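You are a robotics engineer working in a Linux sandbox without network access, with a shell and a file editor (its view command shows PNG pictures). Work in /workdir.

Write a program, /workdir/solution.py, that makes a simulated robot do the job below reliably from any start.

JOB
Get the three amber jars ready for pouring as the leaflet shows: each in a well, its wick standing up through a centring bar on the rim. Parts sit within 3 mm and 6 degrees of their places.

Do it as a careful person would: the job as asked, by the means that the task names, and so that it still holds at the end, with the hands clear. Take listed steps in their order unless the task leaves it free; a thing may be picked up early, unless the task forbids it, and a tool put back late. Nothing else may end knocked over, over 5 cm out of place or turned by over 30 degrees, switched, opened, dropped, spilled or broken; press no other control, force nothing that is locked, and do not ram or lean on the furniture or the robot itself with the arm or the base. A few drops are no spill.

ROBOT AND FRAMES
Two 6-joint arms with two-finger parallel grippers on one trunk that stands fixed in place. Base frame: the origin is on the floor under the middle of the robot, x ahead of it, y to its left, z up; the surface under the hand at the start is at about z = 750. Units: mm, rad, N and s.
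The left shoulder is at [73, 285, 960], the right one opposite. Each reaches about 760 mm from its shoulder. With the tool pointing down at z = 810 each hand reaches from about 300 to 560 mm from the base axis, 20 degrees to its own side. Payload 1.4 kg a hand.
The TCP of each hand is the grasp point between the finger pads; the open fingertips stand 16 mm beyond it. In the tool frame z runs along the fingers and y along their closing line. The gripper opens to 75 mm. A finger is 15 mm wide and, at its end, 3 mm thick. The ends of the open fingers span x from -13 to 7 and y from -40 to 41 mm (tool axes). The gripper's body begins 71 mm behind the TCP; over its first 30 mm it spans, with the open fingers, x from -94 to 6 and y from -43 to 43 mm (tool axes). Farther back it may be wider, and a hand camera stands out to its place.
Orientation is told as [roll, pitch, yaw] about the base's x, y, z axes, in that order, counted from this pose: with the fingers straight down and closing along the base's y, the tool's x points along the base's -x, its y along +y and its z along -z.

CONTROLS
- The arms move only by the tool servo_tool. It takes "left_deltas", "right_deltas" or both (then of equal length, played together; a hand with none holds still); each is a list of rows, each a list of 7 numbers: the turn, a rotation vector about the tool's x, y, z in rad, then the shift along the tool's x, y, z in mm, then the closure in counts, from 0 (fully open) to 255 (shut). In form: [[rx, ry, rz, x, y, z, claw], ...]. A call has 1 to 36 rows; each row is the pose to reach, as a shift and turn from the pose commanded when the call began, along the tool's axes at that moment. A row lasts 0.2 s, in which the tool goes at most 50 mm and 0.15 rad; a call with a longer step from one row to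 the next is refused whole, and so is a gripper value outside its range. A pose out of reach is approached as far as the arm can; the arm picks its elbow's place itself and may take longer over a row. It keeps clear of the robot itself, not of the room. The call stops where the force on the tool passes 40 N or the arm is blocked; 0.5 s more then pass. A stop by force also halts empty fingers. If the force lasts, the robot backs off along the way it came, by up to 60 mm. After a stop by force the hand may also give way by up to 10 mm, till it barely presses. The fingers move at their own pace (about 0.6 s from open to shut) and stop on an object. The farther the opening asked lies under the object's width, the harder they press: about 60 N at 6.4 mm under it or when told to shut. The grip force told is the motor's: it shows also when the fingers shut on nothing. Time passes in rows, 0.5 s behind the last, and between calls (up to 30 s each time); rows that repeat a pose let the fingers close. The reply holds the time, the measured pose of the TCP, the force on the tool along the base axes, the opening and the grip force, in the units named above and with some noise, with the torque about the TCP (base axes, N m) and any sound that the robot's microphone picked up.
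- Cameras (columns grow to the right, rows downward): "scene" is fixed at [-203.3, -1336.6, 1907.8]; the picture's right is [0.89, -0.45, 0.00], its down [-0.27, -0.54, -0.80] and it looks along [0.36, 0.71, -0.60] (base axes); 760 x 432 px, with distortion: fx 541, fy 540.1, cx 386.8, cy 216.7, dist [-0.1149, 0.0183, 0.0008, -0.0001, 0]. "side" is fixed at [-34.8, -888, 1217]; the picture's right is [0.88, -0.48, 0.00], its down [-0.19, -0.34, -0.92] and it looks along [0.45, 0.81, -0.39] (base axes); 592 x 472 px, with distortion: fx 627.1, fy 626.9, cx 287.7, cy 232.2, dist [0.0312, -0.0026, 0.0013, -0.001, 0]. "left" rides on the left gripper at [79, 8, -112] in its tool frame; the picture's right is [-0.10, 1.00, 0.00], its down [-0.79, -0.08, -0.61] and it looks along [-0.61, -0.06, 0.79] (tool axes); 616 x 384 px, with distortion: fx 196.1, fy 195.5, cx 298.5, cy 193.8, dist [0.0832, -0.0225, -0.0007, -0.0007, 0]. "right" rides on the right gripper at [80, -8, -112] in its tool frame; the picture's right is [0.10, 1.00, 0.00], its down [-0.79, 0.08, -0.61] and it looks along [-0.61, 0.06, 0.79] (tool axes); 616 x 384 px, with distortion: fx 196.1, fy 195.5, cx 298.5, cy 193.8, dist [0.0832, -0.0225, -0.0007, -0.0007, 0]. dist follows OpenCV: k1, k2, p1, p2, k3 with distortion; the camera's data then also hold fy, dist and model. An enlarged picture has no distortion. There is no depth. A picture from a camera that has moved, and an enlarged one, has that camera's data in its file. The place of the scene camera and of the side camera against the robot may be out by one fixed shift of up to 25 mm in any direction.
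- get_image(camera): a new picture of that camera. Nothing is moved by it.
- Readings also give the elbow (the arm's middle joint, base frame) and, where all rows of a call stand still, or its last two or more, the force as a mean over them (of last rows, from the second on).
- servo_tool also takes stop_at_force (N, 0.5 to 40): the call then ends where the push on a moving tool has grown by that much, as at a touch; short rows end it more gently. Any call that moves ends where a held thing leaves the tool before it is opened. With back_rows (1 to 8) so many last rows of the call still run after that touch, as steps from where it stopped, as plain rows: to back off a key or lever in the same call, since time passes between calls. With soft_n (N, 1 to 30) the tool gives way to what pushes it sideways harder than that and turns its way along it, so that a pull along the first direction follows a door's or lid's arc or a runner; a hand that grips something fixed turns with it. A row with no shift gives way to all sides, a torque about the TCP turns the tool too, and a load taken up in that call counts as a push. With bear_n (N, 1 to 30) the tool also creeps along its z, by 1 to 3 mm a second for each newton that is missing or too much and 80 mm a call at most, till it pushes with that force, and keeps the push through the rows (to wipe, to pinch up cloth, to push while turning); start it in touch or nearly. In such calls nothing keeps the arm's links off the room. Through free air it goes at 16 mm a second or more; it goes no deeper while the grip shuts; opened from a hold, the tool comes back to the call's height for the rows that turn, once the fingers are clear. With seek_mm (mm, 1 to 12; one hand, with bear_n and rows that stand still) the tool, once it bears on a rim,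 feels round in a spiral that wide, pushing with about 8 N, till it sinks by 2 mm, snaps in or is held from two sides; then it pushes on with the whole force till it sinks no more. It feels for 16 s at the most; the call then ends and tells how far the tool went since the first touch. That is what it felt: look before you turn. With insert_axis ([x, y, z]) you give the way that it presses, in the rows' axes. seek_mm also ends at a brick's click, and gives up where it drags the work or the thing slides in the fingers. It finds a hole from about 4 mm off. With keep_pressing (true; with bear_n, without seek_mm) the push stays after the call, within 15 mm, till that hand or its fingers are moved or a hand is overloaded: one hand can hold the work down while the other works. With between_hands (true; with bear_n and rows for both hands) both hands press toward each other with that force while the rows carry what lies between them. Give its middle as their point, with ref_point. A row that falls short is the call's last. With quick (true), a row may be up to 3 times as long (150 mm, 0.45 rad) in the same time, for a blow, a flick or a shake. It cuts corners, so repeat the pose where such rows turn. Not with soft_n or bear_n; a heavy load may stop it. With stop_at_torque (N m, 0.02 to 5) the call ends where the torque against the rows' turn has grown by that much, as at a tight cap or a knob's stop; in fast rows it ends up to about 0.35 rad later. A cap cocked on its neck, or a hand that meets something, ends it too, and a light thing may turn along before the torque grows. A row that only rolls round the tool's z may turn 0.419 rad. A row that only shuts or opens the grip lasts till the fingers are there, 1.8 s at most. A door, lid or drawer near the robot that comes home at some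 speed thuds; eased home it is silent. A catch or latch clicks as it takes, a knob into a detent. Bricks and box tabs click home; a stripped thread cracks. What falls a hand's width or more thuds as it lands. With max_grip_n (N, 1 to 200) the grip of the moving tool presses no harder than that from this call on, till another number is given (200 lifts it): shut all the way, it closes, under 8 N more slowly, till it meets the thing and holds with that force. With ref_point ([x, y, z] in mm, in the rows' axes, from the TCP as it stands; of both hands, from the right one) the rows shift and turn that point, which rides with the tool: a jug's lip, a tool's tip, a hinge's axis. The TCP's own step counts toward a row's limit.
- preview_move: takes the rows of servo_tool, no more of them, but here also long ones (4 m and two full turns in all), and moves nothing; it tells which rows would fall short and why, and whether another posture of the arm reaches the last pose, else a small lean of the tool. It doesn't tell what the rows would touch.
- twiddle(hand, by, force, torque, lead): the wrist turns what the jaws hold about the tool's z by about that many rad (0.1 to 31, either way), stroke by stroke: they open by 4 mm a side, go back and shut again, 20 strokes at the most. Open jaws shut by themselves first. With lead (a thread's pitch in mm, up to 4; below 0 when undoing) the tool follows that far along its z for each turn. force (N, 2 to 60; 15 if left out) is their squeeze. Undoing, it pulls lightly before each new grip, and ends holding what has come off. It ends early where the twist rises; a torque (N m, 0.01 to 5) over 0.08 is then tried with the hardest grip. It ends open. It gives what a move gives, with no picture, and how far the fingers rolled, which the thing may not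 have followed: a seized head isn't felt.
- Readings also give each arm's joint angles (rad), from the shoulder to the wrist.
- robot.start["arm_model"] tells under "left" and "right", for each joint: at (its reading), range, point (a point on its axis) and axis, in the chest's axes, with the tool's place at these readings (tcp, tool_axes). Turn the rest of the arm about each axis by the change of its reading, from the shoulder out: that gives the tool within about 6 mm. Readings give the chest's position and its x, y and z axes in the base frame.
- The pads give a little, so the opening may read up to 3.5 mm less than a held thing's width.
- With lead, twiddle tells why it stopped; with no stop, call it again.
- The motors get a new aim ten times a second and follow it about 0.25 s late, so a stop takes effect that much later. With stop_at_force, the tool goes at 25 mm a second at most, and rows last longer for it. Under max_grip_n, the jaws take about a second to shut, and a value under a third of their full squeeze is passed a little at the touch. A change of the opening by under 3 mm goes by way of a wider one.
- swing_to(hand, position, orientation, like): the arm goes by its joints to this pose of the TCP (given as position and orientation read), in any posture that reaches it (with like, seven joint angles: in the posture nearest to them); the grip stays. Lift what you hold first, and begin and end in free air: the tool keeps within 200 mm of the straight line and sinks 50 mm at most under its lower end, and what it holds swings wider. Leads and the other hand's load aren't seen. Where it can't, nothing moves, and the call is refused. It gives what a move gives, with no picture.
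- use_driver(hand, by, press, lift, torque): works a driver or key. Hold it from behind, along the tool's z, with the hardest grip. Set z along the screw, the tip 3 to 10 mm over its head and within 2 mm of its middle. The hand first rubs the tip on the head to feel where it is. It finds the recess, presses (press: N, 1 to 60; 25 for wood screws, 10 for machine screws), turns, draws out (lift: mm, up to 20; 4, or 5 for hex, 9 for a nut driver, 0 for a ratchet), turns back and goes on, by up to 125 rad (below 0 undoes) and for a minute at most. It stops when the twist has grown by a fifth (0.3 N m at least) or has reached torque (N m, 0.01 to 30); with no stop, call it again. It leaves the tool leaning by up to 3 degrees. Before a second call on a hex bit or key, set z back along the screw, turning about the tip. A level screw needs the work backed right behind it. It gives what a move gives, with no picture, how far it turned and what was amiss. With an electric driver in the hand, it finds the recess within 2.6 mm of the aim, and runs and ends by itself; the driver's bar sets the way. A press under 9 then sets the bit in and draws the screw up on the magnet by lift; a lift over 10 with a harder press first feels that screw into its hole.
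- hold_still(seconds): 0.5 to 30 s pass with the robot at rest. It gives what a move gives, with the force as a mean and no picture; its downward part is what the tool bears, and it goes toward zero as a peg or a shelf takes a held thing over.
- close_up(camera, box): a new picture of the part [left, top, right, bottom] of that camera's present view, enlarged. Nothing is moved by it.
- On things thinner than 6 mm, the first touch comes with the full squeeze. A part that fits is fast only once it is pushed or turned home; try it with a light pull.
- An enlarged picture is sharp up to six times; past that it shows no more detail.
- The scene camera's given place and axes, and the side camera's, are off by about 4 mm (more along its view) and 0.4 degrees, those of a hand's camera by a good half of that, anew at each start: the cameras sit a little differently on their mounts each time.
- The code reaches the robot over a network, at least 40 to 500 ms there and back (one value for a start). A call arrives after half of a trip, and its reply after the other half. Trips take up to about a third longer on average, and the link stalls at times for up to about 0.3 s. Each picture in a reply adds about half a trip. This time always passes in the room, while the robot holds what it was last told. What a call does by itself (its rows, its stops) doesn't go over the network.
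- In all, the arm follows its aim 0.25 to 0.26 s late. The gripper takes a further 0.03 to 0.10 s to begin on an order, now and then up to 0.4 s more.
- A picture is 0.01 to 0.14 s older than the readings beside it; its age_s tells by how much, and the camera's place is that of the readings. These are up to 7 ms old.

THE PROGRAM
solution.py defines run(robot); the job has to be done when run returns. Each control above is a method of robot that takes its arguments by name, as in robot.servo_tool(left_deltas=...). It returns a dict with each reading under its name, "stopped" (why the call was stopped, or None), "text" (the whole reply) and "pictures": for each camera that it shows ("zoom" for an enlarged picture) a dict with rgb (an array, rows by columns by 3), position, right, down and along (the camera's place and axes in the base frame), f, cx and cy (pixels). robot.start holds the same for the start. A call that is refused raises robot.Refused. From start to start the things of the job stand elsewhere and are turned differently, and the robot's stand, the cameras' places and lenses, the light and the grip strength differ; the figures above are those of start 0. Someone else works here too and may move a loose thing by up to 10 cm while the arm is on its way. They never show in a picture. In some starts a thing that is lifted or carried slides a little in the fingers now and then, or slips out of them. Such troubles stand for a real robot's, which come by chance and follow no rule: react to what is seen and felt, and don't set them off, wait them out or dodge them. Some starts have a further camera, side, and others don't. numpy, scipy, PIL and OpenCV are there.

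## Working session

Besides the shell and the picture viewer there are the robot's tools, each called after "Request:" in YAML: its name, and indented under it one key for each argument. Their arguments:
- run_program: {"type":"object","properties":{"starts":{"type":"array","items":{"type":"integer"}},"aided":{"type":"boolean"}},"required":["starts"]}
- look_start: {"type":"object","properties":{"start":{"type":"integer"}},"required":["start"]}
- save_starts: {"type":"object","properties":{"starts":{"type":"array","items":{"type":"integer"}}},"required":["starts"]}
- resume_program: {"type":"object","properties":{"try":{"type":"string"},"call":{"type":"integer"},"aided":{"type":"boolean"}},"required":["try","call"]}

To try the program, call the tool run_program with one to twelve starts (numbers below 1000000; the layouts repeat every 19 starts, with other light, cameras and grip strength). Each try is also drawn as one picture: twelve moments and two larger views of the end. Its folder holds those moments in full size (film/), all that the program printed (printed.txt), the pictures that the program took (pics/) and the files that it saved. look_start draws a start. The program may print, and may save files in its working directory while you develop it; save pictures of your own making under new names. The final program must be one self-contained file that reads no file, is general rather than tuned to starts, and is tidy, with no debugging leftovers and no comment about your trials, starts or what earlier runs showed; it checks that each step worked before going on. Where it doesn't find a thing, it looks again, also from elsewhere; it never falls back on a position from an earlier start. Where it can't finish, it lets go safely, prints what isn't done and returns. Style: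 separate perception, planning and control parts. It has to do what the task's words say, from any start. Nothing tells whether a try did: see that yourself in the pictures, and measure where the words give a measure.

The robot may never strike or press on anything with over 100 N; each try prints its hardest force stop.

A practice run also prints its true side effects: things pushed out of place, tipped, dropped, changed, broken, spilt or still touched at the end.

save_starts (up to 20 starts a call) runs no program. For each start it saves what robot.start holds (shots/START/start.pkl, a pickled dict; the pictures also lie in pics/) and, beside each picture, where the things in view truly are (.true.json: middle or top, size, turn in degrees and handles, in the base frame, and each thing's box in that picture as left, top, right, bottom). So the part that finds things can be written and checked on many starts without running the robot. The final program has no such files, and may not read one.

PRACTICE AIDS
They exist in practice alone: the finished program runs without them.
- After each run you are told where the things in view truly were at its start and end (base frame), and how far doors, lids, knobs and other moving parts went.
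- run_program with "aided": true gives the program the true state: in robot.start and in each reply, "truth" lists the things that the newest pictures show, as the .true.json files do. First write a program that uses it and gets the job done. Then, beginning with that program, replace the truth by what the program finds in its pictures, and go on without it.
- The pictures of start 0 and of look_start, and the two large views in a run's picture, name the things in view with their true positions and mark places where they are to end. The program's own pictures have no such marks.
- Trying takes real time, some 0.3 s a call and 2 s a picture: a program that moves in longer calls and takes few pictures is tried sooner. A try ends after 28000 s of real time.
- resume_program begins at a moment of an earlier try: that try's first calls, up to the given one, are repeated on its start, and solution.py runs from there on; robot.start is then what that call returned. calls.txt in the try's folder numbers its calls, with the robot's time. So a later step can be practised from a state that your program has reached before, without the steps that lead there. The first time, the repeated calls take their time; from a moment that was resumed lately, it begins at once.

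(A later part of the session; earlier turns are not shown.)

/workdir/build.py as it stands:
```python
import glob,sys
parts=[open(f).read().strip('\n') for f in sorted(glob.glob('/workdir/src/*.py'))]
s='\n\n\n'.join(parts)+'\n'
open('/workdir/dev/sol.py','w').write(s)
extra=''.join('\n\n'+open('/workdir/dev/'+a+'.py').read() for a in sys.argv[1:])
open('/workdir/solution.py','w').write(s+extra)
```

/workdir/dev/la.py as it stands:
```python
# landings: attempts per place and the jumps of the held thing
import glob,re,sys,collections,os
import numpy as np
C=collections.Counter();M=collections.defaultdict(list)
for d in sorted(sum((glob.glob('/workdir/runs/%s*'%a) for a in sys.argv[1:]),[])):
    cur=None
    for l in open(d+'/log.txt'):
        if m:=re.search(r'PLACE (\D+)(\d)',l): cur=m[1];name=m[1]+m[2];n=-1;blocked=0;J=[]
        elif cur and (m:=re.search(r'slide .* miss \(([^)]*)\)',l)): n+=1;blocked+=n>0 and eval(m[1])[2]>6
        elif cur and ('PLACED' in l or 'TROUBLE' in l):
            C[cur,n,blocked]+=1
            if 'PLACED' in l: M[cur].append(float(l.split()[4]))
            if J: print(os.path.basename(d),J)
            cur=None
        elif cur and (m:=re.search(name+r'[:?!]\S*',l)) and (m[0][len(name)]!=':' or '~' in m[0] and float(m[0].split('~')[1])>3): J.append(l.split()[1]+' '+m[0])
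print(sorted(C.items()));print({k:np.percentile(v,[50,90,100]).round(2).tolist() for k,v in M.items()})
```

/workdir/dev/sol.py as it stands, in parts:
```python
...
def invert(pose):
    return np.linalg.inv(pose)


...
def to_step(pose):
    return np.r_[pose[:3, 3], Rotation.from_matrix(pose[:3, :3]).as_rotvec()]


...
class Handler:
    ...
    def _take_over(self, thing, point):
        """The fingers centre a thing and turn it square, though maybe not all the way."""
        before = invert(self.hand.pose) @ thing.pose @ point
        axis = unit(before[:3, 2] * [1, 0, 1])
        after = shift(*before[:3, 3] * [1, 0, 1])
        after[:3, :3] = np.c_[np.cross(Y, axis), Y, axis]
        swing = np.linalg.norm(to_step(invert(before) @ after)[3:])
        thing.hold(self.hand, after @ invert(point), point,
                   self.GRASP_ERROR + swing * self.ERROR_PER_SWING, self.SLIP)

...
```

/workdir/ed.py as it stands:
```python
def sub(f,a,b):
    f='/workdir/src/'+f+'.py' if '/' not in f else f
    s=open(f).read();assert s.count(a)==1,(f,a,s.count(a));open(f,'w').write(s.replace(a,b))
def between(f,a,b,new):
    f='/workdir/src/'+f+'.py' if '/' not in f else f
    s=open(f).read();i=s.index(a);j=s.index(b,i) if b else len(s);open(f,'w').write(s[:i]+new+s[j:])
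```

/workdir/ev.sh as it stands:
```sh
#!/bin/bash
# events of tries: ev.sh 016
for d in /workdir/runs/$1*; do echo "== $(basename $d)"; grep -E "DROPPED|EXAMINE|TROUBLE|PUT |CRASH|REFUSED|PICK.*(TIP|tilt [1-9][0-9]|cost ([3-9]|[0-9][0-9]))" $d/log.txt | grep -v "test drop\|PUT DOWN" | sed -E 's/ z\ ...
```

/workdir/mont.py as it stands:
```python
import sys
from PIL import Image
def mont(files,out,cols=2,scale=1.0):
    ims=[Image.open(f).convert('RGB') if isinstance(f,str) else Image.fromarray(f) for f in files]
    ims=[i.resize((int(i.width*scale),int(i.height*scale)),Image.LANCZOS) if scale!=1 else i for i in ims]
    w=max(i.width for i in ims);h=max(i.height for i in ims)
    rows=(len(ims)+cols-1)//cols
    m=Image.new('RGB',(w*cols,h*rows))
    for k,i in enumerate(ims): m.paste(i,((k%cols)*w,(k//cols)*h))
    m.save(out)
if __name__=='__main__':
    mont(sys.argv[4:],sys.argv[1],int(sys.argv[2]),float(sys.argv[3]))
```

View /tmp/a.png

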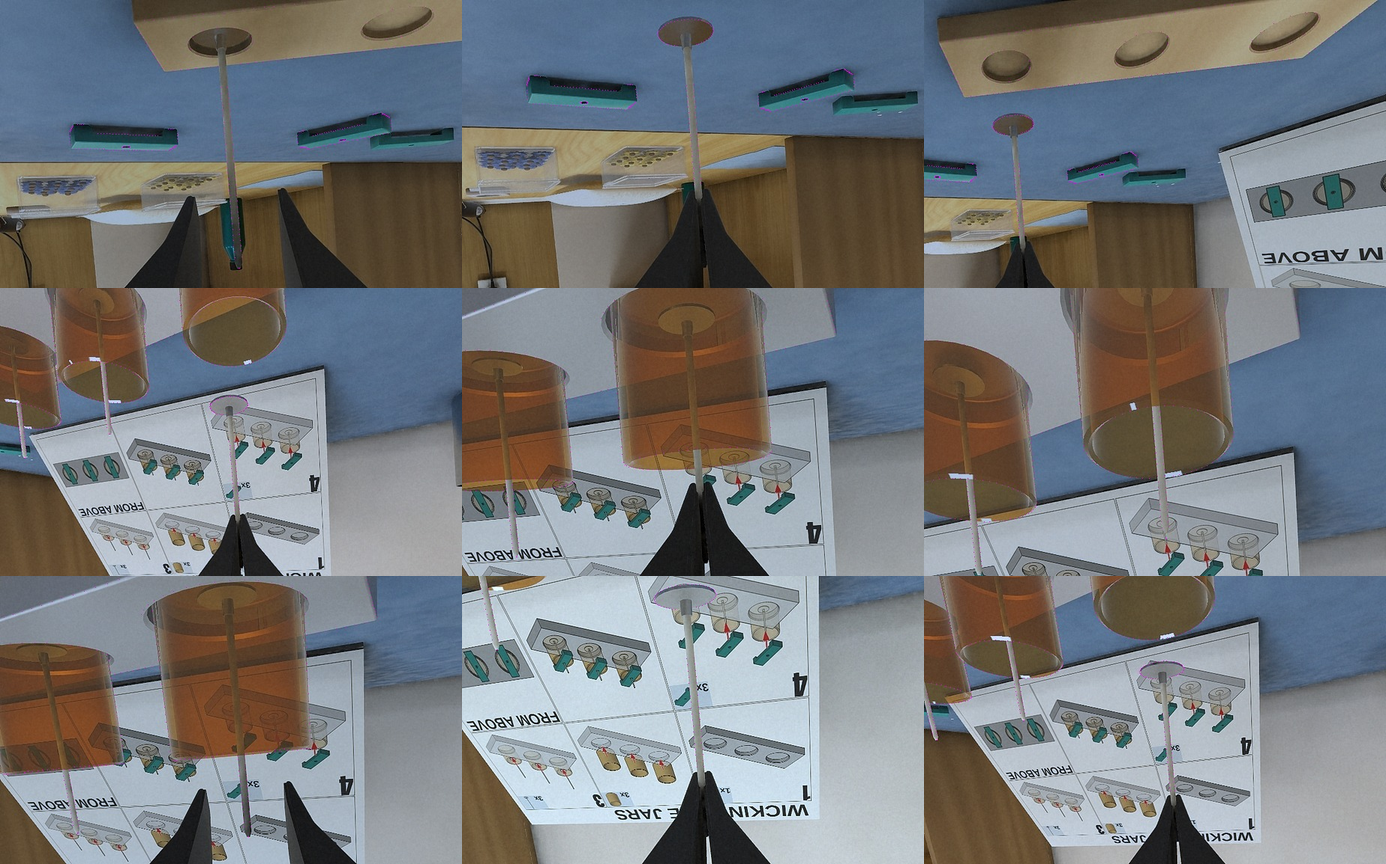

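```bash
cd /workdir && cat > /tmp/e.py <<'E'
from ed import *
sub('i_handler','''        swing = np.linalg.norm(to_step(invert(before) @ after)[3:])
''','''        swing = 0.0 if thing.shape.is_round else np.arccos(min(abs(before[1, 1]), 1.0))
''')
E
PYTHONPATH=. python /tmp/e.py; python build.py hook; cd dev; python smoke.py 015_start40 2>&1 | tail -4
```

```text
All jars are in place.
All wicks are in place.
All centring bars are in place.
t 407.79999999999995
```

Request:
run_program:
  starts: [74,75,76,77,78,79,80,81,82,83,84,85]

```text
start 74: the program ran to its end; ended at 756 s after 275 calls; force stops 0; side effects: none; picture: runs/022_start74/film.png
truly, at the start (base frame, mm): amber votive jar middle [539.0, 135.0, 779.0], turned 79.0 degrees; waxed votive wick middle [480.0, -226.0, 797.0], turned -97.0 degrees; teal centring bar middle [593.0, -369.0, 756.0], turned -62.0 degrees; amber votive jar middle [580.0, -103.0, 779.0], turned -135.0 degrees; waxed votive wick middle [539.0, -234.0, 797.0], turned -97.0 degrees; teal centring bar middle [355.0, -297.0, 756.0], turned -96.0 degrees; amber votive jar middle [591.0, 244.0, 779.0], turned -86.0 degrees; waxed votive wick middle [599.0, -241.0, 797.0], turned -97.0 degrees; teal centring bar middle [505.0, -442.0, 756.0], turned 41.0 degrees; green plastic wax scraper middle [200.0, -680.0, 753.0], turned -85.0 degrees; yellow sponge middle [110.0, -680.0, 763.0]; cooling plate middle [465.0, -50.0, 762.0], turned -90.0 degrees; blue dried flower middle [282.0, -705.0, 756.0], turned -132.0 degrees; blue dried flower middle [310.0, -705.0, 756.0], turned -150.0 degrees; blue dried flower middle [297.0, -720.0, 761.0], turned -172.0 degrees; blue dried flower middle [338.0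, -704.0, 756.0], turned -161.0 degrees
truly, at the end (base frame, mm): amber votive jar middle [466.0, -51.0, 791.0], turned 51.0 degrees; waxed votive wick middle [464.0, -139.0, 810.0], turned -89.0 degrees; teal centring bar middle [465.0, 38.0, 820.0], turned 0.0 degrees; amber votive jar middle [465.0, -138.0, 791.0], turned -135.0 degrees; waxed votive wick middle [467.0, -50.0, 810.0], turned -75.0 degrees; teal centring bar middle [464.0, -139.0, 820.0], turned 180.0 degrees; amber votive jar middle [465.0, 38.0, 791.0], turned -106.0 degrees; waxed votive wick middle [466.0, 39.0, 810.0], turned -68.0 degrees; teal centring bar middle [466.0, -51.0, 820.0], turned 0.0 degrees; green plastic wax scraper middle [200.0, -680.0, 753.0], turned -85.0 degrees; wick stand middle [539.0, -234.0, 755.0], turned -97.0 degrees; blue dried flower middle [282.0, -705.0, 756.0], turned -132.0 degrees; blue dried flower middle [310.0, -705.0, 756.0], turned -150.0 degrees; blue dried flower middle [338.0, -704.0, 756.0], turned -161.0 degrees; blue dried flower middle [297.0, -720.0, 761.0], turned -172.0 degrees; blue dried flower middle [326.0, -720.0, 761.0], turned -163.0 degrees

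start 75: the program ran to its end; ended at 604 s after 250 calls; force stops 0; side effects: none; picture: runs/022_start75/film.png
truly, at the start (base frame, mm): amber votive jar middle [547.0, 197.0, 779.0], turned 17.0 degrees; waxed votive wick middle [458.0, -232.0, 797.0], turned -89.0 degrees; teal centring bar middle [335.0, -282.0, 756.0], turned -144.0 degrees; amber votive jar middle [331.0, 163.0, 779.0], turned -161.0 degrees; waxed votive wick middle [518.0, -231.0, 797.0], turned -89.0 degrees; teal centring bar middle [328.0, -365.0, 756.0], turned -127.0 degrees; amber votive jar middle [579.0, 9.0, 779.0], turned 7.0 degrees; waxed votive wick middle [578.0, -231.0, 797.0], turned -89.0 degrees; teal centring bar middle [470.0, -312.0, 756.0], turned -143.0 degrees; wick stand middle [518.0, -231.0, 755.0], turned -89.0 degrees; cooling plate middle [465.0, -50.0, 762.0], turned -90.0 degrees
truly, at the end (base frame, mm): amber votive jar middle [465.0, 37.0, 791.0], turned -3.0 degrees; waxed votive wick middle [466.0, -138.0, 810.0], turned -88.0 degrees; teal centring bar middle [465.0, -51.0, 820.0], turned 180.0 degrees; amber votive jar middle [466.0, -138.0, 791.0], turned 149.0 degrees; waxed votive wick middle [465.0, -52.0, 810.0], turned -72.0 degrees; teal centring bar middle [466.0, -138.0, 820.0], turned -180.0 degrees; amber votive jar middle [465.0, -51.0, 791.0], turned -3.0 degrees; waxed votive wick middle [465.0, 37.0, 810.0], turned -66.0 degrees; teal centring bar middle [464.0, 37.0, 820.0], turned 180.0 degrees; wick stand middle [518.0, -231.0, 755.0], turned -89.0 degrees; green plastic wax scraper middle [200.0, -680.0, 753.0], turned -85.0 degrees; blue dried flower middle [282.0, -705.0, 756.0], turned -132.0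 degrees; blue dried flower middle [310.0, -705.0, 756.0], turned -150.0 degrees; blue dried flower middle [338.0, -704.0, 756.0], turned -161.0 degrees; blue dried flower middle [297.0, -720.0, 761.0], turned -172.0 degrees; blue dried flower middle [326.0, -720.0, 761.0], turned -163.0 degrees
truly, parts that move: blue flower box lid turns from 0 (shut) to 115 (open) degrees: -0 at the start, -0 to -0 on the way, -0 at the end

start 76: the program ran to its end; ended at 619 s after 251 calls; force stops 0; side effects: none; picture: runs/022_start76/film.png
truly, at the start (base frame, mm): amber votive jar middle [487.0, 158.0, 779.0], turned 60.0 degrees; waxed votive wick middle [298.0, -349.0, 797.0], turned -70.0 degrees; teal centring bar middle [288.0, -217.0, 756.0], turned 103.0 degrees; amber votive jar middle [324.0, 129.0, 779.0], turned 97.0 degrees; waxed votive wick middle [355.0, -329.0, 797.0], turned -70.0 degrees; teal centring bar middle [561.0, -119.0, 756.0], turned 56.0 degrees; amber votive jar middle [576.0, 215.0, 779.0], turned -39.0 degrees; waxed votive wick middle [411.0, -308.0, 797.0], turned -70.0 degrees; teal centring bar middle [461.0, -478.0, 756.0], turned -15.0 degrees; wick stand middle [355.0, -329.0, 755.0], turned -70.0 degrees; cooling plate middle [415.0, -100.0, 762.0], turned -90.0 degrees; leaflet middle [740.0, -168.0, 883.0], turned -85.0 degrees
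truly, at the end (base frame, mm): amber votive jar middle [414.0, -12.0, 791.0], turned 39.0 degrees; waxed votive wick middle [415.0, -188.0, 810.0], turned -18.0 degrees; teal centring bar middle [414.0, -13.0, 820.0], turned 180.0 degrees; amber votive jar middle [415.0, -187.0, 791.0], turned 57.0 degrees; waxed votive wick middle [414.0, -101.0, 810.0], turned -34.0 degrees; teal centring bar middle [415.0, -189.0, 820.0], turned 0.0 degrees; amber votive jar middle [414.0, -100.0, 791.0], turned -79.0 degrees; waxed votive wick middle [414.0, -13.0, 810.0], turned -30.0 degrees; teal centring bar middle [414.0, -101.0, 820.0], turned 0.0 degrees; wick stand middle [355.0, -329.0, 755.0], turned -70.0 degrees; cooling plate middle [415.0, -100.0, 762.0], turned -90.0 degrees; green plastic wax scraper middle [150.0, -730.0, 753.0], turned -85.0 degrees; blue dried flower middle [288.0, -754.0, 756.0], turned -161.0 degrees; blue dried flower middle [260.0, -755.0, 756.0], turned -150.0 degrees; blue dried flower middle [232.0, -755.0, 756.0], turned -132.0 degrees; yellow dried flower middle [402.0, -744.0, 756.0], turned -103.0 degrees

start 77: the program ran to its end; ended at 1115 s after 421 calls; force stops 0; side effects: none; picture: runs/022_start77/film.png
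truly, at the start (base frame, mm): amber votive jar middle [415.0, 240.0, 779.0], turned -153.0 degrees; waxed votive wick middle [456.0, -312.0, 797.0], turned -78.0 degrees; teal centring bar middle [643.0, -124.0, 756.0], turned -24.0 degrees; amber votive jar middle [564.0, 276.0, 779.0], turned 87.0 degrees; waxed votive wick middle [514.0, -300.0, 797.0], turned -78.0 degrees; teal centring bar middle [391.0, -95.0, 756.0], turned 139.0 degrees; amber votive jar middle [625.0, 158.0, 779.0], turned 141.0 degrees; waxed votive wick middle [573.0, -287.0, 797.0], turned -78.0 degrees; teal centring bar middle [475.0, -221.0, 756.0], turned 169.0 degrees; cooling plate middle [515.0, -50.0, 762.0], turned -90.0 degrees; wick stand middle [514.0, -300.0, 755.0], turned -78.0 degrees
truly, at the end (base frame, mm): amber votive jar middle [514.0, 38.0, 791.0], turned -175.0 degrees; waxed votive wick middle [516.0, -138.0, 810.0], turned -52.0 degrees; teal centring bar middle [514.0, -48.0, 820.0], turned 0.0 degrees; amber votive jar middle [515.0, -138.0, 791.0], turned -143.0 degrees; waxed votive wick middle [515.0, 38.0, 810.0], turned -17.0 degrees; teal centring bar middle [514.0, 38.0, 820.0], turned 180.0 degrees; amber votive jar middle [515.0, -49.0, 791.0], turned 92.0 degrees; waxed votive wick middle [515.0, -48.0, 810.0], turned -46.0 degrees; teal centring bar middle [515.0, -138.0, 820.0], turned 180.0 degrees; wick stand middle [514.0, -299.0, 755.0], turned -78.0 degrees; green plastic wax scraper middle [250.0, -680.0, 753.0], turned -85.0 degrees; yellow sponge middle [160.0, -680.0, 763.0]; blue dried flower middle [332.0, -705.0, 756.0], turned -132.0 degrees; blue dried flower middle [360.0, -705.0, 756.0], turned -150.0 degrees; blue dried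 flower middle [388.0, -704.0, 756.0], turned -161.0 degrees; blue dried flower middle [347.0, -720.0, 761.0], turned -172.0 degrees

start 78: the program ran to its end; ended at 543 s after 236 calls; force stops 0; side effects: none; picture: runs/022_start78/film.png
truly, at the start (base frame, mm): amber votive jar middle [504.0, 225.0, 779.0], turned -95.0 degrees; waxed votive wick middle [359.0, -318.0, 797.0], turned -78.0 degrees; teal centring bar middle [279.0, -31.0, 756.0], turned -5.0 degrees; amber votive jar middle [535.0, -20.0, 779.0], turned 52.0 degrees; waxed votive wick middle [417.0, -305.0, 797.0], turned -78.0 degrees; teal centring bar middle [431.0, -458.0, 756.0], turned -46.0 degrees; amber votive jar middle [350.0, 166.0, 779.0], turned -6.0 degrees; waxed votive wick middle [476.0, -293.0, 797.0], turned -78.0 degrees; teal centring bar middle [283.0, -345.0, 756.0], turned -96.0 degrees; wick stand middle [417.0, -305.0, 755.0], turned -78.0 degrees; cooling plate middle [415.0, -100.0, 762.0], turned -90.0 degrees; leaflet middle [711.0, -124.0, 883.0], turned -90.0 degrees
truly, at the end (base frame, mm): amber votive jar middle [415.0, -100.0, 791.0], turned -135.0 degrees; waxed votive wick middle [415.0, -188.0, 810.0], turned -53.0 degrees; teal centring bar middle [415.0, -189.0, 820.0], turned 0.0 degrees; amber votive jar middle [415.0, -189.0, 791.0], turned 42.0 degrees; waxed votive wick middle [416.0, -101.0, 810.0], turned -46.0 degrees; teal centring bar middle [414.0, -11.0, 820.0], turned 0.0 degrees; amber votive jar middle [414.0, -11.0, 791.0], turned -26.0 degrees; waxed votive wick middle [415.0, -11.0, 810.0], turned -35.0 degrees; teal centring bar middle [415.0, -101.0, 820.0], turned 0.0 degrees; wick stand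 middle [418.0, -306.0, 755.0], turned -78.0 degrees; cooling plate middle [415.0, -100.0, 762.0], turned -90.0 degrees; green plastic wax scraper middle [150.0, -730.0, 753.0], turned -85.0 degrees; blue dried flower middle [288.0, -754.0, 756.0], turned -161.0 degrees; blue dried flower middle [260.0, -755.0, 756.0], turned -150.0 degrees; blue dried flower middle [232.0, -755.0, 756.0], turned -132.0 degrees; yellow dried flower middle [402.0, -744.0, 756.0], turned -103.0 degrees

start 79: the program ran to its end; ended at 837 s after 293 calls; force stops 0; side effects: none; picture: runs/022_start79/film.png
truly, at the start (base frame, mm): amber votive jar middle [566.0, 238.0, 779.0], turned -130.0 degrees; waxed votive wick middle [408.0, -344.0, 797.0], turned -68.0 degrees; teal centring bar middle [600.0, -322.0, 756.0], turned -139.0 degrees; amber votive jar middle [627.0, -155.0, 779.0], turned -89.0 degrees; waxed votive wick middle [464.0, -322.0, 797.0], turned -68.0 degrees; teal centring bar middle [390.0, -108.0, 756.0], turned -111.0 degrees; amber votive jar middle [408.0, 117.0, 779.0], turned -161.0 degrees; waxed votive wick middle [520.0, -299.0, 797.0], turned -68.0 degrees; teal centring bar middle [674.0, -245.0, 756.0], turned 81.0 degrees; green plastic wax scraper middle [250.0, -730.0, 753.0], turned -85.0 degrees; yellow sponge middle [160.0, -730.0, 763.0]; cream jar candle middle [60.0, -715.0, 784.0], turned 180.0 degrees; blue dried flower middle [332.0, -755.0, 756.0], turned -132.0 degrees; blue dried flower middle [360.0, -755.0, 756.0], turned -150.0 degrees; cooling plate middle [515.0, -100.0, 762.0], turned -90.0 degrees; blue dried flower middle [347.0, -770.0, 761.0], turned -172.0 degrees
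truly, at the end (base frame, mm): amber votive jar middle [514.0, -12.0, 791.0], turned -150.0 degrees; waxed votive wick middle [515.0, -101.0, 810.0], turned -45.0 degrees; teal centring bar middle [515.0, -101.0, 820.0], turned -179.0 degrees; amber votive jar middle [515.0, -100.0, 791.0], turned -59.0 degrees; waxed votive wick middle [514.0, -189.0, 811.0], turned -53.0 degrees; teal centring bar middle [515.0, -189.0, 820.0], turned -180.0 degrees; amber votive jar middle [516.0, -188.0, 791.0], turned 159.0 degrees; waxed votive wick middle [514.0, -11.0, 810.0], turned -40.0 degrees; teal centring bar middle [514.0, -11.0, 820.0], turned 0.0 degrees; wick stand middle [464.0, -322.0, 755.0], turned -68.0 degrees; green plastic wax scraper middle [250.0, -730.0, 753.0], turned -85.0 degrees; yellow sponge middle [160.0, -730.0, 763.0]; cooling plate middle [515.0, -100.0, 762.0], turned -90.0 degrees; blue dried flower middle [332.0, -755.0, 756.0], turned -132.0 degrees; blue dried flower middle [360.0, -755.0, 756.0], turned -150.0 degrees; blue dried flower middle [388.0, -754.0, 756.0], turned -161.0 degrees

start 80: the program ran to its end; ended at 620 s after 259 calls; force stops 0; side effects: none; picture: runs/022_start80/film.png
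truly, at the start (base frame, mm): amber votive jar middle [321.0, 234.0, 779.0], turned 53.0 degrees; waxed votive wick middle [406.0, -225.0, 797.0], turned -93.0 degrees; teal centring bar middle [317.0, -68.0, 756.0], turned -122.0 degrees; amber votive jar middle [355.0, 142.0, 779.0], turned -88.0 degrees; waxed votive wick middle [466.0, -229.0, 797.0], turned -93.0 degrees; teal centring bar middle [387.0, -29.0, 756.0], turned -97.0 degrees; amber votive jar middle [468.0, 264.0, 779.0], turned 59.0 degrees; waxed votive wick middle [526.0, -232.0, 797.0], turned -93.0 degrees; teal centring bar middle [480.0, -401.0, 756.0], turned -38.0 degrees; wick stand middle [466.0, -229.0, 755.0], turned -93.0 degrees; cooling plate middle [465.0, -50.0, 762.0], turned -90.0 degrees; leaflet middle [729.0, -61.0, 883.0], turned -95.0 degrees
truly, at the end (base frame, mm): amber votive jar middle [464.0, 38.0, 791.0], turned 44.0 degrees; waxed votive wick middle [464.0, -139.0, 810.0], turned -87.0 degrees; teal centring bar middle [464.0, -50.0, 820.0], turned 180.0 degrees; amber votive jar middle [464.0, -138.0, 791.0], turned -119.0 degrees; waxed votive wick middle [464.0, -51.0, 810.0], turned -73.0 degrees; teal centring bar middle [464.0, 37.0, 820.0], turned -1.0 degrees; amber votive jar middle [464.0, -51.0, 791.0], turned 19.0 degrees; waxed votive wick middle [464.0, 38.0, 810.0], turned -63.0 degrees; teal centring bar middle [464.0, -138.0, 820.0], turned 0.0 degrees; wick stand middle [466.0, -229.0, 755.0], turned -94.0 degrees; green plastic wax scraper middle [200.0, -680.0, 753.0], turned -85.0 degrees; blue dried flower middle [282.0, -705.0, 756.0], turned -132.0 degrees; blue dried flower middle [310.0, -705.0, 756.0], turned -150.0 degrees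; blue dried flower middle [338.0, -704.0, 756.0], turned -161.0 degrees; blue dried flower middle [297.0, -720.0, 761.0], turned -172.0 degrees; blue dried flower middle [326.0, -720.0, 761.0], turned -163.0 degrees

start 81: the program ran to its end; ended at 603 s after 267 calls; force stops 0; side effects: none; picture: runs/022_start81/film.png
truly, at the start (base frame, mm): amber votive jar middle [595.0, 8.0, 779.0], turned -88.0 degrees; waxed votive wick middle [398.0, -243.0, 797.0], turned -90.0 degrees; teal centring bar middle [445.0, -428.0, 756.0], turned 39.0 degrees; amber votive jar middle [571.0, 203.0, 779.0], turned 14.0 degrees; waxed votive wick middle [458.0, -243.0, 797.0], turned -90.0 degrees; teal centring bar middle [525.0, -347.0, 756.0], turned 104.0 degrees; amber votive jar middle [371.0, 174.0, 779.0], turned -99.0 degrees; waxed votive wick middle [518.0, -244.0, 797.0], turned -90.0 degrees; teal centring bar middle [361.0, -126.0, 756.0], turned -66.0 degrees; wick stand middle [458.0, -243.0, 755.0], turned -90.0 degrees; cooling plate middle [465.0, -50.0, 762.0], turned -90.0 degrees; blue dried flower middle [338.0, -704.0, 756.0], turned -161.0 degrees; leaflet middle [748.0, -158.0, 883.0], turned -94.0 degrees; yellow dried flower middle [452.0, -694.0, 756.0], turned -103.0 degrees; blue dried flower middle [310.0, -705.0, 756.0], turned -150.0 degrees; green plastic wax scraper middle [200.0, -680.0, 753.0], turned -85.0 degrees
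truly, at the end (base frame, mm): amber votive jar middle [465.0, -138.0, 791.0], turned -118.0 degrees; waxed votive wick middle [465.0, -139.0, 810.0], turned -83.0 degrees; teal centring bar middle [465.0, -137.0, 820.0], turned 0.0 degrees; amber votive jar middle [464.0, -50.0, 791.0], turned -26.0 degrees; waxed votive wick middle [464.0, -51.0, 810.0], turned -77.0 degrees; teal centring bar middle [463.0, -50.0, 820.0], turned 179.0 degrees; amber votive jar middle [464.0, 38.0, 791.0], turned -109.0 degrees; waxed votive wick middle [462.0, 37.0, 810.0], turned -64.0 degrees; teal centring bar middle [464.0, 38.0, 820.0], turned 0.0 degrees; wick stand middle [458.0, -243.0, 755.0], turned -90.0 degrees; green plastic wax scraper middle [200.0, -680.0, 753.0], turned -85.0 degrees; blue dried flower middle [282.0, -705.0, 756.0], turned -132.0 degrees; blue dried flower middle [310.0, -705.0, 756.0], turned -150.0 degrees; blue dried flower middle [338.0, -704.0, 756.0], turned -161.0 degrees; blue dried flower middle [297.0, -720.0, 761.0], turned -172.0 degrees; blue dried flower middle [326.0, -720.0, 761.0], turned -163.0 degrees

start 82: the program ran to its end; ended at 694 s after 292 calls; force stops 0; side effects: none; picture: runs/022_start82/film.png
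truly, at the start (base frame, mm): amber votive jar middle [387.0, 205.0, 779.0], turned -46.0 degrees; waxed votive wick middle [483.0, -254.0, 797.0], turned -91.0 degrees; teal centring bar middle [616.0, -160.0, 756.0], turned 42.0 degrees; amber votive jar middle [541.0, 174.0, 779.0], turned 43.0 degrees; waxed votive wick middle [543.0, -255.0, 797.0], turned -91.0 degrees; teal centring bar middle [329.0, -322.0, 756.0], turned 91.0 degrees; amber votive jar middle [351.0, 314.0, 779.0], turned 47.0 degrees; waxed votive wick middle [603.0, -256.0, 797.0], turned -91.0 degrees; teal centring bar middle [436.0, -384.0, 756.0], turned -166.0 degrees; green plastic wax scraper middle [200.0, -680.0, 753.0], turned -85.0 degrees; blue dried flower middle [282.0, -705.0, 756.0], turned -132.0 degrees; yellow sponge middle [110.0, -680.0, 763.0]; blue dried flower middle [310.0, -705.0, 756.0], turned -150.0 degrees; blue dried flower middle [297.0, -720.0, 761.0], turned -172.0 degrees; cooling plate middle [465.0, -50.0, 762.0], turned -90.0 degrees; blue flower box lid middle [308.0, -750.0, 792.0], turned to -0.0 degrees (shut 0.0, open 115.0)
truly, at the end (base frame, mm): amber votive jar middle [465.0, -138.0, 791.0], turned -85.0 degrees; waxed votive wick middle [466.0, -139.0, 811.0], turned -89.0 degrees; teal centring bar middle [464.0, 37.0, 820.0], turned 0.0 degrees; amber votive jar middle [465.0, -50.0, 791.0], turned 23.0 degrees; waxed votive wick middle [466.0, -50.0, 810.0], turned -76.0 degrees; teal centring bar middle [466.0, -137.0, 820.0], turned 0.0 degrees; amber votive jar middle [464.0, 38.0, 791.0], turned 6.0 degrees; waxed votive wick middle [465.0, 39.0, 811.0], turned -68.0 degrees; teal centring bar middle [464.0, -51.0, 820.0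], turned 180.0 degrees; green plastic wax scraper middle [200.0, -680.0, 753.0], turned -85.0 degrees; wick stand middle [544.0, -255.0, 755.0], turned -91.0 degrees; blue dried flower middle [282.0, -705.0, 756.0], turned -132.0 degrees; blue dried flower middle [310.0, -705.0, 756.0], turned -150.0 degrees; blue dried flower middle [338.0, -704.0, 756.0], turned -161.0 degrees; blue dried flower middle [297.0, -720.0, 761.0], turned -172.0 degrees; blue dried flower middle [326.0, -720.0, 761.0], turned -163.0 degrees
truly, parts that move: blue flower box lid turns from 0 (shut) to 115 (open) degrees: -0 at the start, -0 to -0 on the way, -0 at the end

start 83: the program ran to its end; ended at 743 s after 306 calls; force stops 0; side effects: none; picture: runs/022_start83/film.png
truly, at the start (base frame, mm): amber votive jar middle [571.0, 191.0, 779.0], turned -146.0 degrees; waxed votive wick middle [344.0, -247.0, 797.0], turned -90.0 degrees; teal centring bar middle [235.0, -138.0, 756.0], turned 138.0 degrees; amber votive jar middle [413.0, 143.0, 779.0], turned -41.0 degrees; waxed votive wick middle [404.0, -247.0, 797.0], turned -90.0 degrees; teal centring bar middle [527.0, -144.0, 756.0], turned -105.0 degrees; amber votive jar middle [375.0, 271.0, 779.0], turned -47.0 degrees; waxed votive wick middle [464.0, -248.0, 797.0], turned -90.0 degrees; teal centring bar middle [260.0, -273.0, 756.0], turned 54.0 degrees; wick stand middle [404.0, -247.0, 755.0], turned -90.0 degrees; cooling plate middle [365.0, -50.0, 762.0], turned -90.0 degrees; leaflet middle [688.0, -97.0, 883.0], turned -95.0 degrees
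truly, at the end (base frame, mm): amber votive jar middle [365.0, -139.0, 791.0], turned 164.0 degrees; waxed votive wick middle [365.0, -139.0, 810.0], turned -82.0 degrees; teal centring bar middle [365.0, 37.0, 820.0], turned 180.0 degrees; amber votive jar middle [365.0, -50.0, 791.0], turned -71.0 degrees; waxed votive wick middle [365.0, 38.0, 810.0], turned -56.0 degrees; teal centring bar middle [365.0, -51.0, 820.0], turned 180.0 degrees; amber votive jar middle [365.0, 39.0, 791.0], turned -29.0 degrees; waxed votive wick middle [366.0, -50.0, 810.0], turned -66.0 degrees; teal centring bar middle [365.0, -139.0, 820.0], turned 0.0 degrees; wick stand middle [405.0, -247.0, 755.0], turned -90.0 degrees; yellow dried flower middle [352.0, -694.0, 756.0], turned -103.0 degrees; blue dried flower middle [238.0, -704.0, 756.0], turned -161.0 degrees; yellow dried flower middle [380.0, -695.0, 756.0], turned -138.0 degrees; blue dried flower middle [210.0, -705.0, 756.0], turned -150.0 degrees; yellow dried flower middle [367.0, -709.0, 761.0], turned -170.0 degrees; yellow dried flower middle [408.0, -695.0, 756.0], turned -136.0 degrees

start 84: the program ran to its end; ended at 765 s after 283 calls; force stops 0; side effects: none; picture: runs/022_start84/film.png
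truly, at the start (base frame, mm): amber votive jar middle [294.0, 407.0, 779.0], turned 103.0 degrees; waxed votive wick middle [578.0, 58.0, 797.0], turned -33.0 degrees; teal centring bar middle [677.0, -54.0, 756.0], turned -12.0 degrees; amber votive jar middle [359.0, 502.0, 779.0], turned 172.0 degrees; waxed votive wick middle [610.0, 109.0, 797.0], turned -33.0 degrees; teal centring bar middle [546.0, 322.0, 756.0], turned 36.0 degrees; amber votive jar middle [537.0, 413.0, 779.0], turned -127.0 degrees; waxed votive wick middle [642.0, 160.0, 797.0], turned -33.0 degrees; teal centring bar middle [371.0, 127.0, 756.0], turned -8.0 degrees; cooling plate middle [470.0, 258.0, 762.0], turned -45.0 degrees; pink jar candle middle [527.0, -576.0, 784.0], turned -135.0 degrees; cream jar candle middle [583.0, -499.0, 784.0], turned -135.0 degrees; yellow sponge middle [665.0, -438.0, 763.0]; leaflet middle [730.0, 484.0, 883.0], turned -44.0 degrees; steel pouring pitcher middle [500.0, 724.0, 812.0], turned -105.0 degrees; empty candle jar middle [647.0, -576.0, 784.0], turned -135.0 degrees
truly, at the end (base frame, mm): amber votive jar middle [407.0, 319.0, 791.0], turned 60.0 degrees; waxed votive wick middle [407.0, 318.0, 810.0], turned -11.0 degrees; teal centring bar middle [533.0, 195.0, 820.0], turned 45.0 degrees; amber votive jar middle [471.0, 257.0, 791.0], turned 137.0 degrees; waxed votive wick middle [471.0, 258.0, 810.0], turned -20.0 degrees; teal centring bar middle [408.0, 319.0, 820.0], turned 45.0 degrees; amber votive jar middle [533.0, 196.0, 791.0], turned -152.0 degrees; waxed votive wick middle [533.0, 197.0, 810.0], turned -34.0 degrees; teal centring bar middle [470.0, 256.0, 820.0], turned 45.0 degrees; cooling plate middle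 [470.0, 258.0, 762.0], turned -45.0 degrees; pink jar candle middle [527.0, -576.0, 784.0], turned -135.0 degrees; cream jar candle middle [583.0, -499.0, 784.0], turned -135.0 degrees; wick stand middle [610.0, 109.0, 755.0], turned -32.0 degrees; yellow sponge middle [665.0, -438.0, 763.0]

start 85: the program ran to its end; ended at 548 s after 236 calls; force stops 0; side effects: none; picture: runs/022_start85/film.png
truly, at the start (base frame, mm): amber votive jar middle [611.0, 48.0, 779.0], turned 128.0 degrees; waxed votive wick middle [432.0, -324.0, 797.0], turned -64.0 degrees; teal centring bar middle [335.0, -333.0, 756.0], turned -4.0 degrees; amber votive jar middle [636.0, -66.0, 779.0], turned 172.0 degrees; waxed votive wick middle [485.0, -297.0, 797.0], turned -64.0 degrees; teal centring bar middle [348.0, -101.0, 756.0], turned -177.0 degrees; amber votive jar middle [447.0, 209.0, 779.0], turned -59.0 degrees; waxed votive wick middle [539.0, -271.0, 797.0], turned -64.0 degrees; teal centring bar middle [338.0, -250.0, 756.0], turned 130.0 degrees; green plastic wax scraper middle [200.0, -680.0, 753.0], turned -85.0 degrees; yellow sponge middle [110.0, -680.0, 763.0]; blue dried flower middle [282.0, -705.0, 756.0], turned -132.0 degrees; blue dried flower middle [310.0, -705.0, 756.0], turned -150.0 degrees; blue dried flower middle [297.0, -720.0, 761.0], turned -172.0 degrees; cooling plate middle [465.0, -50.0, 762.0], turned -90.0 degrees; blue flower box lid middle [308.0, -750.0, 792.0], turned to -0.0 degrees (shut 0.0, open 115.0)
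truly, at the end (base frame, mm): amber votive jar middle [465.0, -139.0, 791.0], turned 109.0 degrees; waxed votive wick middle [465.0, -138.0, 810.0], turned -43.0 degrees; teal centring bar middle [464.0, -139.0, 820.0], turned 0.0 degrees; amber votive jar middle [465.0, -49.0, 791.0], turned -168.0 degrees; waxed votive wick middle [465.0, -50.0, 810.0], turned -33.0 degrees; teal centring bar middle [465.0, -49.0, 820.0], turned -180.0 degrees; amber votive jar middle [465.0, 38.0, 791.0], turned -79.0 degrees; waxed votive wick middle [465.0, 39.0, 810.0], turned -28.0 degrees; teal centring bar middle [464.0, 38.0, 820.0], turned 180.0 degrees; wick stand middle [485.0, -297.0, 755.0], turned -64.0 degrees; green plastic wax scraper middle [200.0, -680.0, 753.0], turned -85.0 degrees; blue dried flower middle [282.0, -705.0, 756.0], turned -132.0 degrees; blue dried flower middle [310.0, -705.0, 756.0], turned -150.0 degrees; blue dried flower middle [338.0, -704.0, 756.0], turned -161.0 degrees; blue dried flower middle [297.0, -720.0, 761.0], turned -172.0 degrees; blue dried flower middle [326.0, -720.0, 761.0], turned -163.0 degrees
truly, parts that move: blue flower box lid turns from 0 (shut) to 115 (open) degrees: -0 at the start, -0 to -0 on the way, -0 at the end
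```

```bash
cd /workdir; W=130 ./ev.sh 022; cd dev; python la.py 022 | tail -12; python acc.py 022 | grep -v "release\|end-after"; cd ..; grep "JOB\|PLACED\|PICK" runs/022_start81/log.txt | cut -c1-150
```

```text
== 022_start74
 22 52 TROUBLE the jar has been moved
== 022_start75
== 022_start76
== 022_start77
 32 65 PUT bar1 (402,21,750)
 74 168 TROUBLE the left arm stopped: stopped in row 14 (left hand): the held thing left the tool; the commanded pose is now the m
 76 172 EXAMINE jar2 left (581.1,186.1,760) 4
 86 188 EXAMINED loose tilt 90 
 97 224 TROUBLE the left arm stopped: stopped in row 20 (left hand): the held thing left the tool; the commanded pose is now the m
 99 229 EXAMINE jar1 left (561.2,6.3,760) 4
113 273 EXAMINED lost tilt 1 
130 330 EXAMINE jar1 right (629.6,132.2,760) 4
140 353 EXAMINED loose tilt 90 
142 382 PICK jar2 left (571.7,186,775.7) tilt 90 cost 12.6 lean 65 open 64 TIP
153 403 PUT jar2 (468.3,128.1,776)
162 434 PICK jar2 right (467.4,130.1,775.9) tilt 90 cost 3.5 lean 55 open 75 
164 445 TROUBLE the right arm stopped: out of reach
165 446 PICK jar2 right (467.4,130.1,775.9) tilt 90 cost 5.6 lean 60 open 75 
188 506 PICK jar1 left (617.2,104.4,775.8) tilt 90 cost 12.1 lean 90 open 75 
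199 529 PUT jar1 (385.2,80.4,776)
207 557 PICK jar1 right (386.4,81.7,776) tilt 90 cost 3.6 lean 50 open 75 
278 736 PUT wick1 (363,-174,750)
== 022_start78
== 022_start79
245 694 PICK bar0 right (675.1,-244.1,749.9) tilt 0 cost 3.3 lean 45 open 57 
255 717 TROUBLE the fingers have missed the centring bar
256 721 PICK bar0 right (675.3,-244.1,749.9) tilt 0 cost 4.6 lean 50 open 64 
== 022_start80
230 548 PICK bar2 left (387.1,-30.4,750.1) tilt 0 cost 3.5 lean 40 open 51 
== 022_start81
201 448 TROUBLE the centring bar is not seen where it should be
202 453 EXAMINE bar0 right (445,-428.3,760) 4
212 469 EXAMINED loose tilt 0 
== 022_start82
250 599 TROUBLE the centring bar has left the fingers
251 600 TROUBLE the right arm stopped: stopped in row 1 (right hand): the held thing left the tool; the commanded pose is now the 
253 604 EXAMINE bar1 right (330.8,-323.7,760) 4
263 619 EXAMINED loose tilt 0 
== 022_start83
 58 128 TROUBLE something holds the left hand back
 65 151 TROUBLE something holds the left hand back
 72 177 TROUBLE something holds the left hand back
 73 180 PUT jar0 (480,21,750)
 77 193 TROUBLE something holds the left hand back
 80 198 TROUBLE the jar is not seen where it should be
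 81 201 EXAMINE jar0 left (480,21,760) 4
 91 215 EXAMINED loose tilt 90 
114 276 PICK jar0 left (468.1,31.8,775.8) tilt 90 cost 10.4 lean 105 open 75 
125 296 PUT jar0 (465.5,85.1,776)
133 322 PICK jar0 right (465.2,82.7,775.9) tilt 90 cost 3.5 lean 60 open 75 
== 022_start84
233 616 PICK bar1 right (681.8,-54.9,750) tilt 0 cost 6.6 lean 50 open 51 
245 646 PUT bar1 (480,99,750)
== 022_start85
022_start79 ['pic19 jar0?:57/59/59e4']
022_start83 ['pic25 jar0?:2/5/33']
022_start83 ['pic27 jar0?:0/2/41']
022_start83 ['pic29 jar0?:3/12/23e6']
022_start85 ['pic25 jar1:18/20/85~24.2']
[(('bar', 1, 0), 36), (('bar', 2, 0), 1), (('jar', -1, 0), 2), (('jar', 0, 0), 3), (('jar', 1, 0), 36), (('wick', 1, 0), 28), (('wick', 2, 0), 5), (('wick', 3, 0), 3)]
{'jar': [0.36, 0.58, 0.74], 'wick': [0.26, 0.46, 0.62], 'bar': [0.27, 0.42, 1.0]}
jar left 23
   held       [ 1.13 -0.91  0.29] [0.63 0.67] top [2.9  2.5  2.39 2.21 2.19]
   end        [ 0.09 -0.04  0.43] [0.64 0.61] top [1.48 1.19 1.15 1.12 1.11]
   well       [ 0.09 -0.04  0.43] [0.64 0.61] top [1.48 1.19 1.15 1.12 1.11]
jar right 13
   held       [1.83 0.81 0.68] [0.6  0.46] top [2.75 2.66 2.63 2.58 2.36]
   end        [0.59 0.39 0.38] [0.45 0.57] top [1.38 1.26 1.26 1.24 1.15]
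   well       [0.59 0.39 0.38] [0.45 0.57] top [1.38 1.26 1.26 1.24 1.15]
wick left 4
   held       [ 0.59 -0.12  0.45] [0.68 0.59] top [1.42 1.11 0.94 0.73]
   end        [ 0.1  -0.49 -0.05] [0.5  1.01] top [2.28 0.6  0.57 0.45]
   well       [ 0.2  -0.58  7.42] [0.61 1.18] top [2.61 0.91 0.89 0.34]
wick right 32
   held       [ 0.09 -0.08  0.6 ] [0.57 0.75] top [2.16 1.54 1.52 1.34 1.31]
   end        [-0.12 -0.16 -0.07] [0.72 0.88] top [2.56 2.39 1.75 1.7  1.45]
   well       [ 0.03 -0.09  7.34] [0.84 0.99] top [2.72 2.52 2.09 1.92 1.8 ]
bar left 10
   held       [ 0.85 -0.64  1.06] [0.53 0.39] top [1.81 1.78 1.65 1.38 1.26]
   end        [-0.1  -0.7  -0.29] [0.55 0.5 ] top [1.23 1.22 1.22 1.22 1.21]
   well       [-0.07 -0.65 52.19] [0.69 0.67] top [1.57 1.5  1.5  1.32 1.23]
bar right 27
   held       [ 0.52 -0.1   1.08] [0.35 0.77] top [1.98 1.77 1.29 1.27 1.27]
   end        [-0.09 -0.17 -0.28] [0.46 0.73] top [1.59 1.48 1.47 1.2  1.03]
   well       [ 0.2  -0.16 52.11] [0.71 0.84] top [2.14 1.71 1.58 1.37 1.36]
 20   38 PICK jar0 left (371.5,173.0,750.0) tilt 0 cost 0.9 lean 20 q [ 0.4  0.4  2.2  0.2  1.6 -0.1] open 75 
 41   81   PLACED jar0 0.27 (0.3,0.7,0.1,-0.1,-0.0,-0.0) 
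 41   81 PICK jar2 left (571.1,202.3,750.0) tilt 0 cost 0.9 lean 25 q [0.2 0.9 1.3 0.5 1.6 0.1] open 75 
 63  125   PLACED jar2 0.23 (-0.7,-0.1,0.1,-0.1,0.0,0.0) 
 64  133 PICK jar1 right (595.2,7.3,750.0) tilt 0 cost 1.4 lean 40 q [ 0.5  1.1  1.   0.3  1.4 -0.3] open 75 
 86  178   PLACED jar1 0.54 (-0.7,1.4,0.1,0.1,0.0,0.0) 
 86  178 PICK wick1 right (457.7,-243.8,755.9) tilt 0 cost 0.7 lean 20 q [0.2 0.4 1.9 0.4 1.6 0. ] open 30 
112  242   PLACED wick1 0.10 (0.3,0.1,0.0,-0.0,0.1,0.0) 
112  242 PICK wick0 right (397.7,-243.1,756.2) tilt 0 cost 0.7 lean 20 q [0.2 0.2 2.2 0.3 1.6 0. ] open 30 
135  294   PLACED wick0 0.26 (0.8,0.1,0.0,-0.0,0.0,0.0) 
135  294 PICK wick2 right (517.0,-244.1,755.8) tilt 0 cost 0.7 lean 25 q [ 0.1  0.6  1.7  0.4  1.6 -0. ] open 30 
157  340   PLACED wick2 0.62 (0.8,-1.7,-0.1,0.0,0.1,0.0) 
157  340 JOB _inspect []
162  350 JOB _inspect -> True jar0:0.3 jar1:0.4 jar2:0.4 bar0:99.0 bar1:75.5 bar2:40.9 wick0:0.4 wick1:0.1 wick2:0.7
163  357 PICK bar2 left (360.9,-126.7,750.1) tilt 0 cost 0.8 lean 20 q [ 1.   1.   1.2  0.6  1.5 -0.1] open 44 
193  429   PLACED bar2 0.24 (-0.7,-0.1,-0.2,0.0,0.1,-0.3) 
194  436 PICK bar0 right (445.2,-428.2,750.0) tilt 0 cost 1.1 lean 15 q [-0.3  0.7  1.8  0.5  1.4 -1. ] open 44 
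212  469 PICK bar1 right (523.2,-346.4,750.0) tilt 0 cost 1.4 lean 15 q [-0.1  0.9  1.4  0.8  1.8  1.2] open 44 
237  531   PLACED bar1 0.32 (-0.9,0.3,-0.2,-0.0,0.1,-0.8) 
237  531 PICK bar0 right (496.6,-437.4,750.2) tilt 0 cost 1.6 lean 10 q [-0.3  0.9  1.4  0.8  1.4 -1.4] open 44 
261  586   PLACED bar0 0.22 (-0.1,0.6,-0.1,-0.0,0.1,0.2) 
261  586 JOB _inspect []
266  596 JOB _inspect -> True jar0:0.3 jar1:0.3 jar2:0.3 bar0:0.2 bar1:0.2 bar2:0.3 wick0:0.4 wick1:0.3 wick2:0.9
266  596 JOB _finish []
267  603 JOB _finish -> None 
```

```bash
cd /workdir && awk '$1>=46 && $1<=80' runs/022_start83/log.txt | cut -c1-140 | sed 's/ \+/ /g' | grep -v PRINT; awk '$1>=143 && $1<=162' runs/022_start81/log.txt | cut -c1-140 | sed 's/ \+/ /g';  awk '$1>=250 && $1<=268' runs/022_start79/log.txt | cut -c1-140 | sed 's/ \+/ /g'; python mont.py /tmp/a.png 3 0.7 runs/022_start83/ov0{23,24,25,27,29}.jpg runs/022_start85/ov025.jpg
```

```text
 46 96 slide (0.6,2.9,-20.9) miss (1.2,-0.5,0.2) q [ 1 4 -6 2 0 -1]
 47 99 slide (-1.2,0.5,-25.2) miss (-0.5,-0.4,-0.9) q [ 1 2 2 -3 -1 1]
 48 pic22 f553 jar0:91 jar2:100e1
 49 101 slide (-0.2,0.4,-5.4) miss (-1.7,-0.4,-1.0) q [2 1 3 2 2 1]
 50 103 shut 51.0
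 51 106 lift 22 went (1.7,-0.3,23.3)
 52 pic23 f552 jar0:82/76/75e6
 52 106 held (1.3,-0.4,0.6) 
 52 106 PLACE jar0 on plate (88.0,0.0,12.0)
 54 pic24 f196 plate:91e6~2.9 stand:100e2~1.2 jar2:88e5~1.2 bar0:76/78/78 bar1:87/92/96e4 bar2:87/91/91
 55 pic25 f475 plate:95e5 jar0?:2/5/33 jar1:83/79/79e1
 56 116 slide (-1.8,-2.4,-11.9) miss (6.9,-6.9,7.1) q [ 0 -10 -8 -23 -6 2]
 58 128 TROUBLE something holds the left hand back
 59 131 lift 45 went (0.3,-1.1,46.8)
 59 131 PLACE jar0 on plate (88.0,0.0,12.0)
 61 pic26 f196 plate:93 stand:100 jar2:84/84/84~1.2 bar1:93e3
 62 pic27 f472 plate:92e3 jar0?:0/2/41 jar1:92e6
 63 139 slide (-2.5,1.2,-10.7) miss (6.7,-2.1,7.5) q [ 0 -13 -8 -7 16 -2]
 65 151 TROUBLE something holds the left hand back
 66 154 lift 45 went (2.4,0.7,47.3)
 66 154 PLACE jar0 on plate (88.0,0.0,12.0)
 68 pic28 f196 plate:88e5 stand:98e5~1.7 bar0:100e3~1.1 bar1:75/90~2.2
 69 pic29 f495 plate:85/83/83e4 jar0?:3/12/23e6 jar1:75/68/68e1
 70 165 slide (0.3,1.0,-11.4) miss (2.0,-7.8,7.5) q [ 3 -12 -9 -7 -21 5]
 72 177 TROUBLE something holds the left hand back
 73 180 lift 44 went (-0.3,-1.5,46.9)
 73 180 PUT jar0 (480.0,21.0,750.0)
 75 pic30 f196 plate:100e5~2.0 stand:96 jar2:91e4 bar1:100e1~1.4
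 76 pic31 f552 jar0?:1/1/39e6 bar1:89e2
 77 193 TROUBLE something holds the left hand back
 79 198 lift 50 went (0.1,-0.4,52.3)
 80 pic32 f560 jar0!:18/27/38
 80 198 TROUBLE the jar is not seen where it should be
143 312 shut 1.4
144 314 lift 22 went (1.8,1.7,23.6)
145 316 shut 1.4
146 pic60 f555 plate:100e0 stand:91e1 wick2:100
146 316 held (0.3,-0.0,-1.4) 
146 316 PLACE wick2 on jar0 (0.0,-0.3,7.0)
148 pic61 f196 plate:100e2~3.7
149 pic62 f463 plate:100e1 jar0:86/86/86 wick2:100
150 326 slide (-1.2,2.5,-8.7) miss (0.5,-0.2,-1.6) q [-1 3 0 -2 0 0]
151 332 settle (-0.5,0.2,-56.4) miss (0.6,-0.4,1.2) q [-2 -2 -1 1 -2 -1]
152 pic63 f555 plate:100e1 jar0:89 jar2:100e1 wick2:100e2
153 335 slide (-0.0,0.0,-7.6) miss (-1.4,0.5,-0.2) q [ 2 -1 3 0 -1 5]
154 pic64 f555 plate:100e2~1.0 jar0:89 jar2:100e1 wick2:100e1
156 340 lift 50 went (0.5,0.7,51.4)
157 pic65 f557 plate:100e2 jar0:88 jar2:100e1 wick2:100e5~1.9
157 340 PLACED wick2 0.62 (0.8,-1.7,-0.1,0.0,0.1,0.0) 
157 340 JOB _inspect []
160 pic66 f420 plate:100e6~1.3 stand:100e0 jar0:84/86/86 jar1:80/80/81 jar2:84/84/85 wick0:100 wick1:98 wick2:100e2
162 pic67 f369 plate:100e6 jar0:89 jar1:84/84/83e6 jar2:75/75/75 bar2:100e4 wick0:100 wick1:100e5 wick2:100e4
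162 350 JOB _inspect -> True jar0:0.3 jar1:0.4 jar2:0.4 bar0:99.0 bar1:75.5 bar2:40.9 wick0:0.4 wick1:0.1 wick2:0.7
250 707 slide (1.4,-3.4,-20.3) miss (0.4,2.0,1.2) q [ 5 -4 2 -3 6 5]
251 710 slide (-0.4,-2.0,-26.2) miss (-1.8,0.2,1.0) q [ 0 -8 11 1 0 0]
252 pic102 f552 bar0:95
253 713 slide (1.8,-0.1,-7.2) miss (2.4,-0.2,4.5) q [ 0 -10 8 -13 0 -1]
254 715 shut 0.0
255 717 TROUBLE the fingers have missed the centring bar
255 717 PRINT Taking stock again: the fingers have missed the centring bar.
256 721 lift 99 went (1.9,0.6,105.2)
256 721 PICK bar0 right (675.3,-244.1,749.9) tilt 0 cost 4.6 lean 50 q [-0. 1.1 1.2 0. 1.1 -0.5] open 64 
259 pic103 f196 plate:100e3 bar0:11/15/99~14.0
260 pic104 f557 bar0:90
261 734 slide (4.4,12.7,-16.6) miss (0.6,-0.7,1.4) q [-3 -2 0 -1 -6 -2]
262 737 slide (-0.6,0.7,-26.4) miss (-1.6,-0.4,-1.9) q [-2 0 5 0 -4 2]
263 pic105 f554 bar0:96
265 750 settle (1.9,1.0,1.9) miss (1.0,-0.5,-1.4) q [ 0 6 -6 -2 5 0]
266 pic106 f555 bar0:94~1.8
267 753 slide (-0.7,-1.2,-4.3) miss (0.2,0.3,0.4) q [ 0 0 -2 3 -2 0]
268 755 shut 21.2
```

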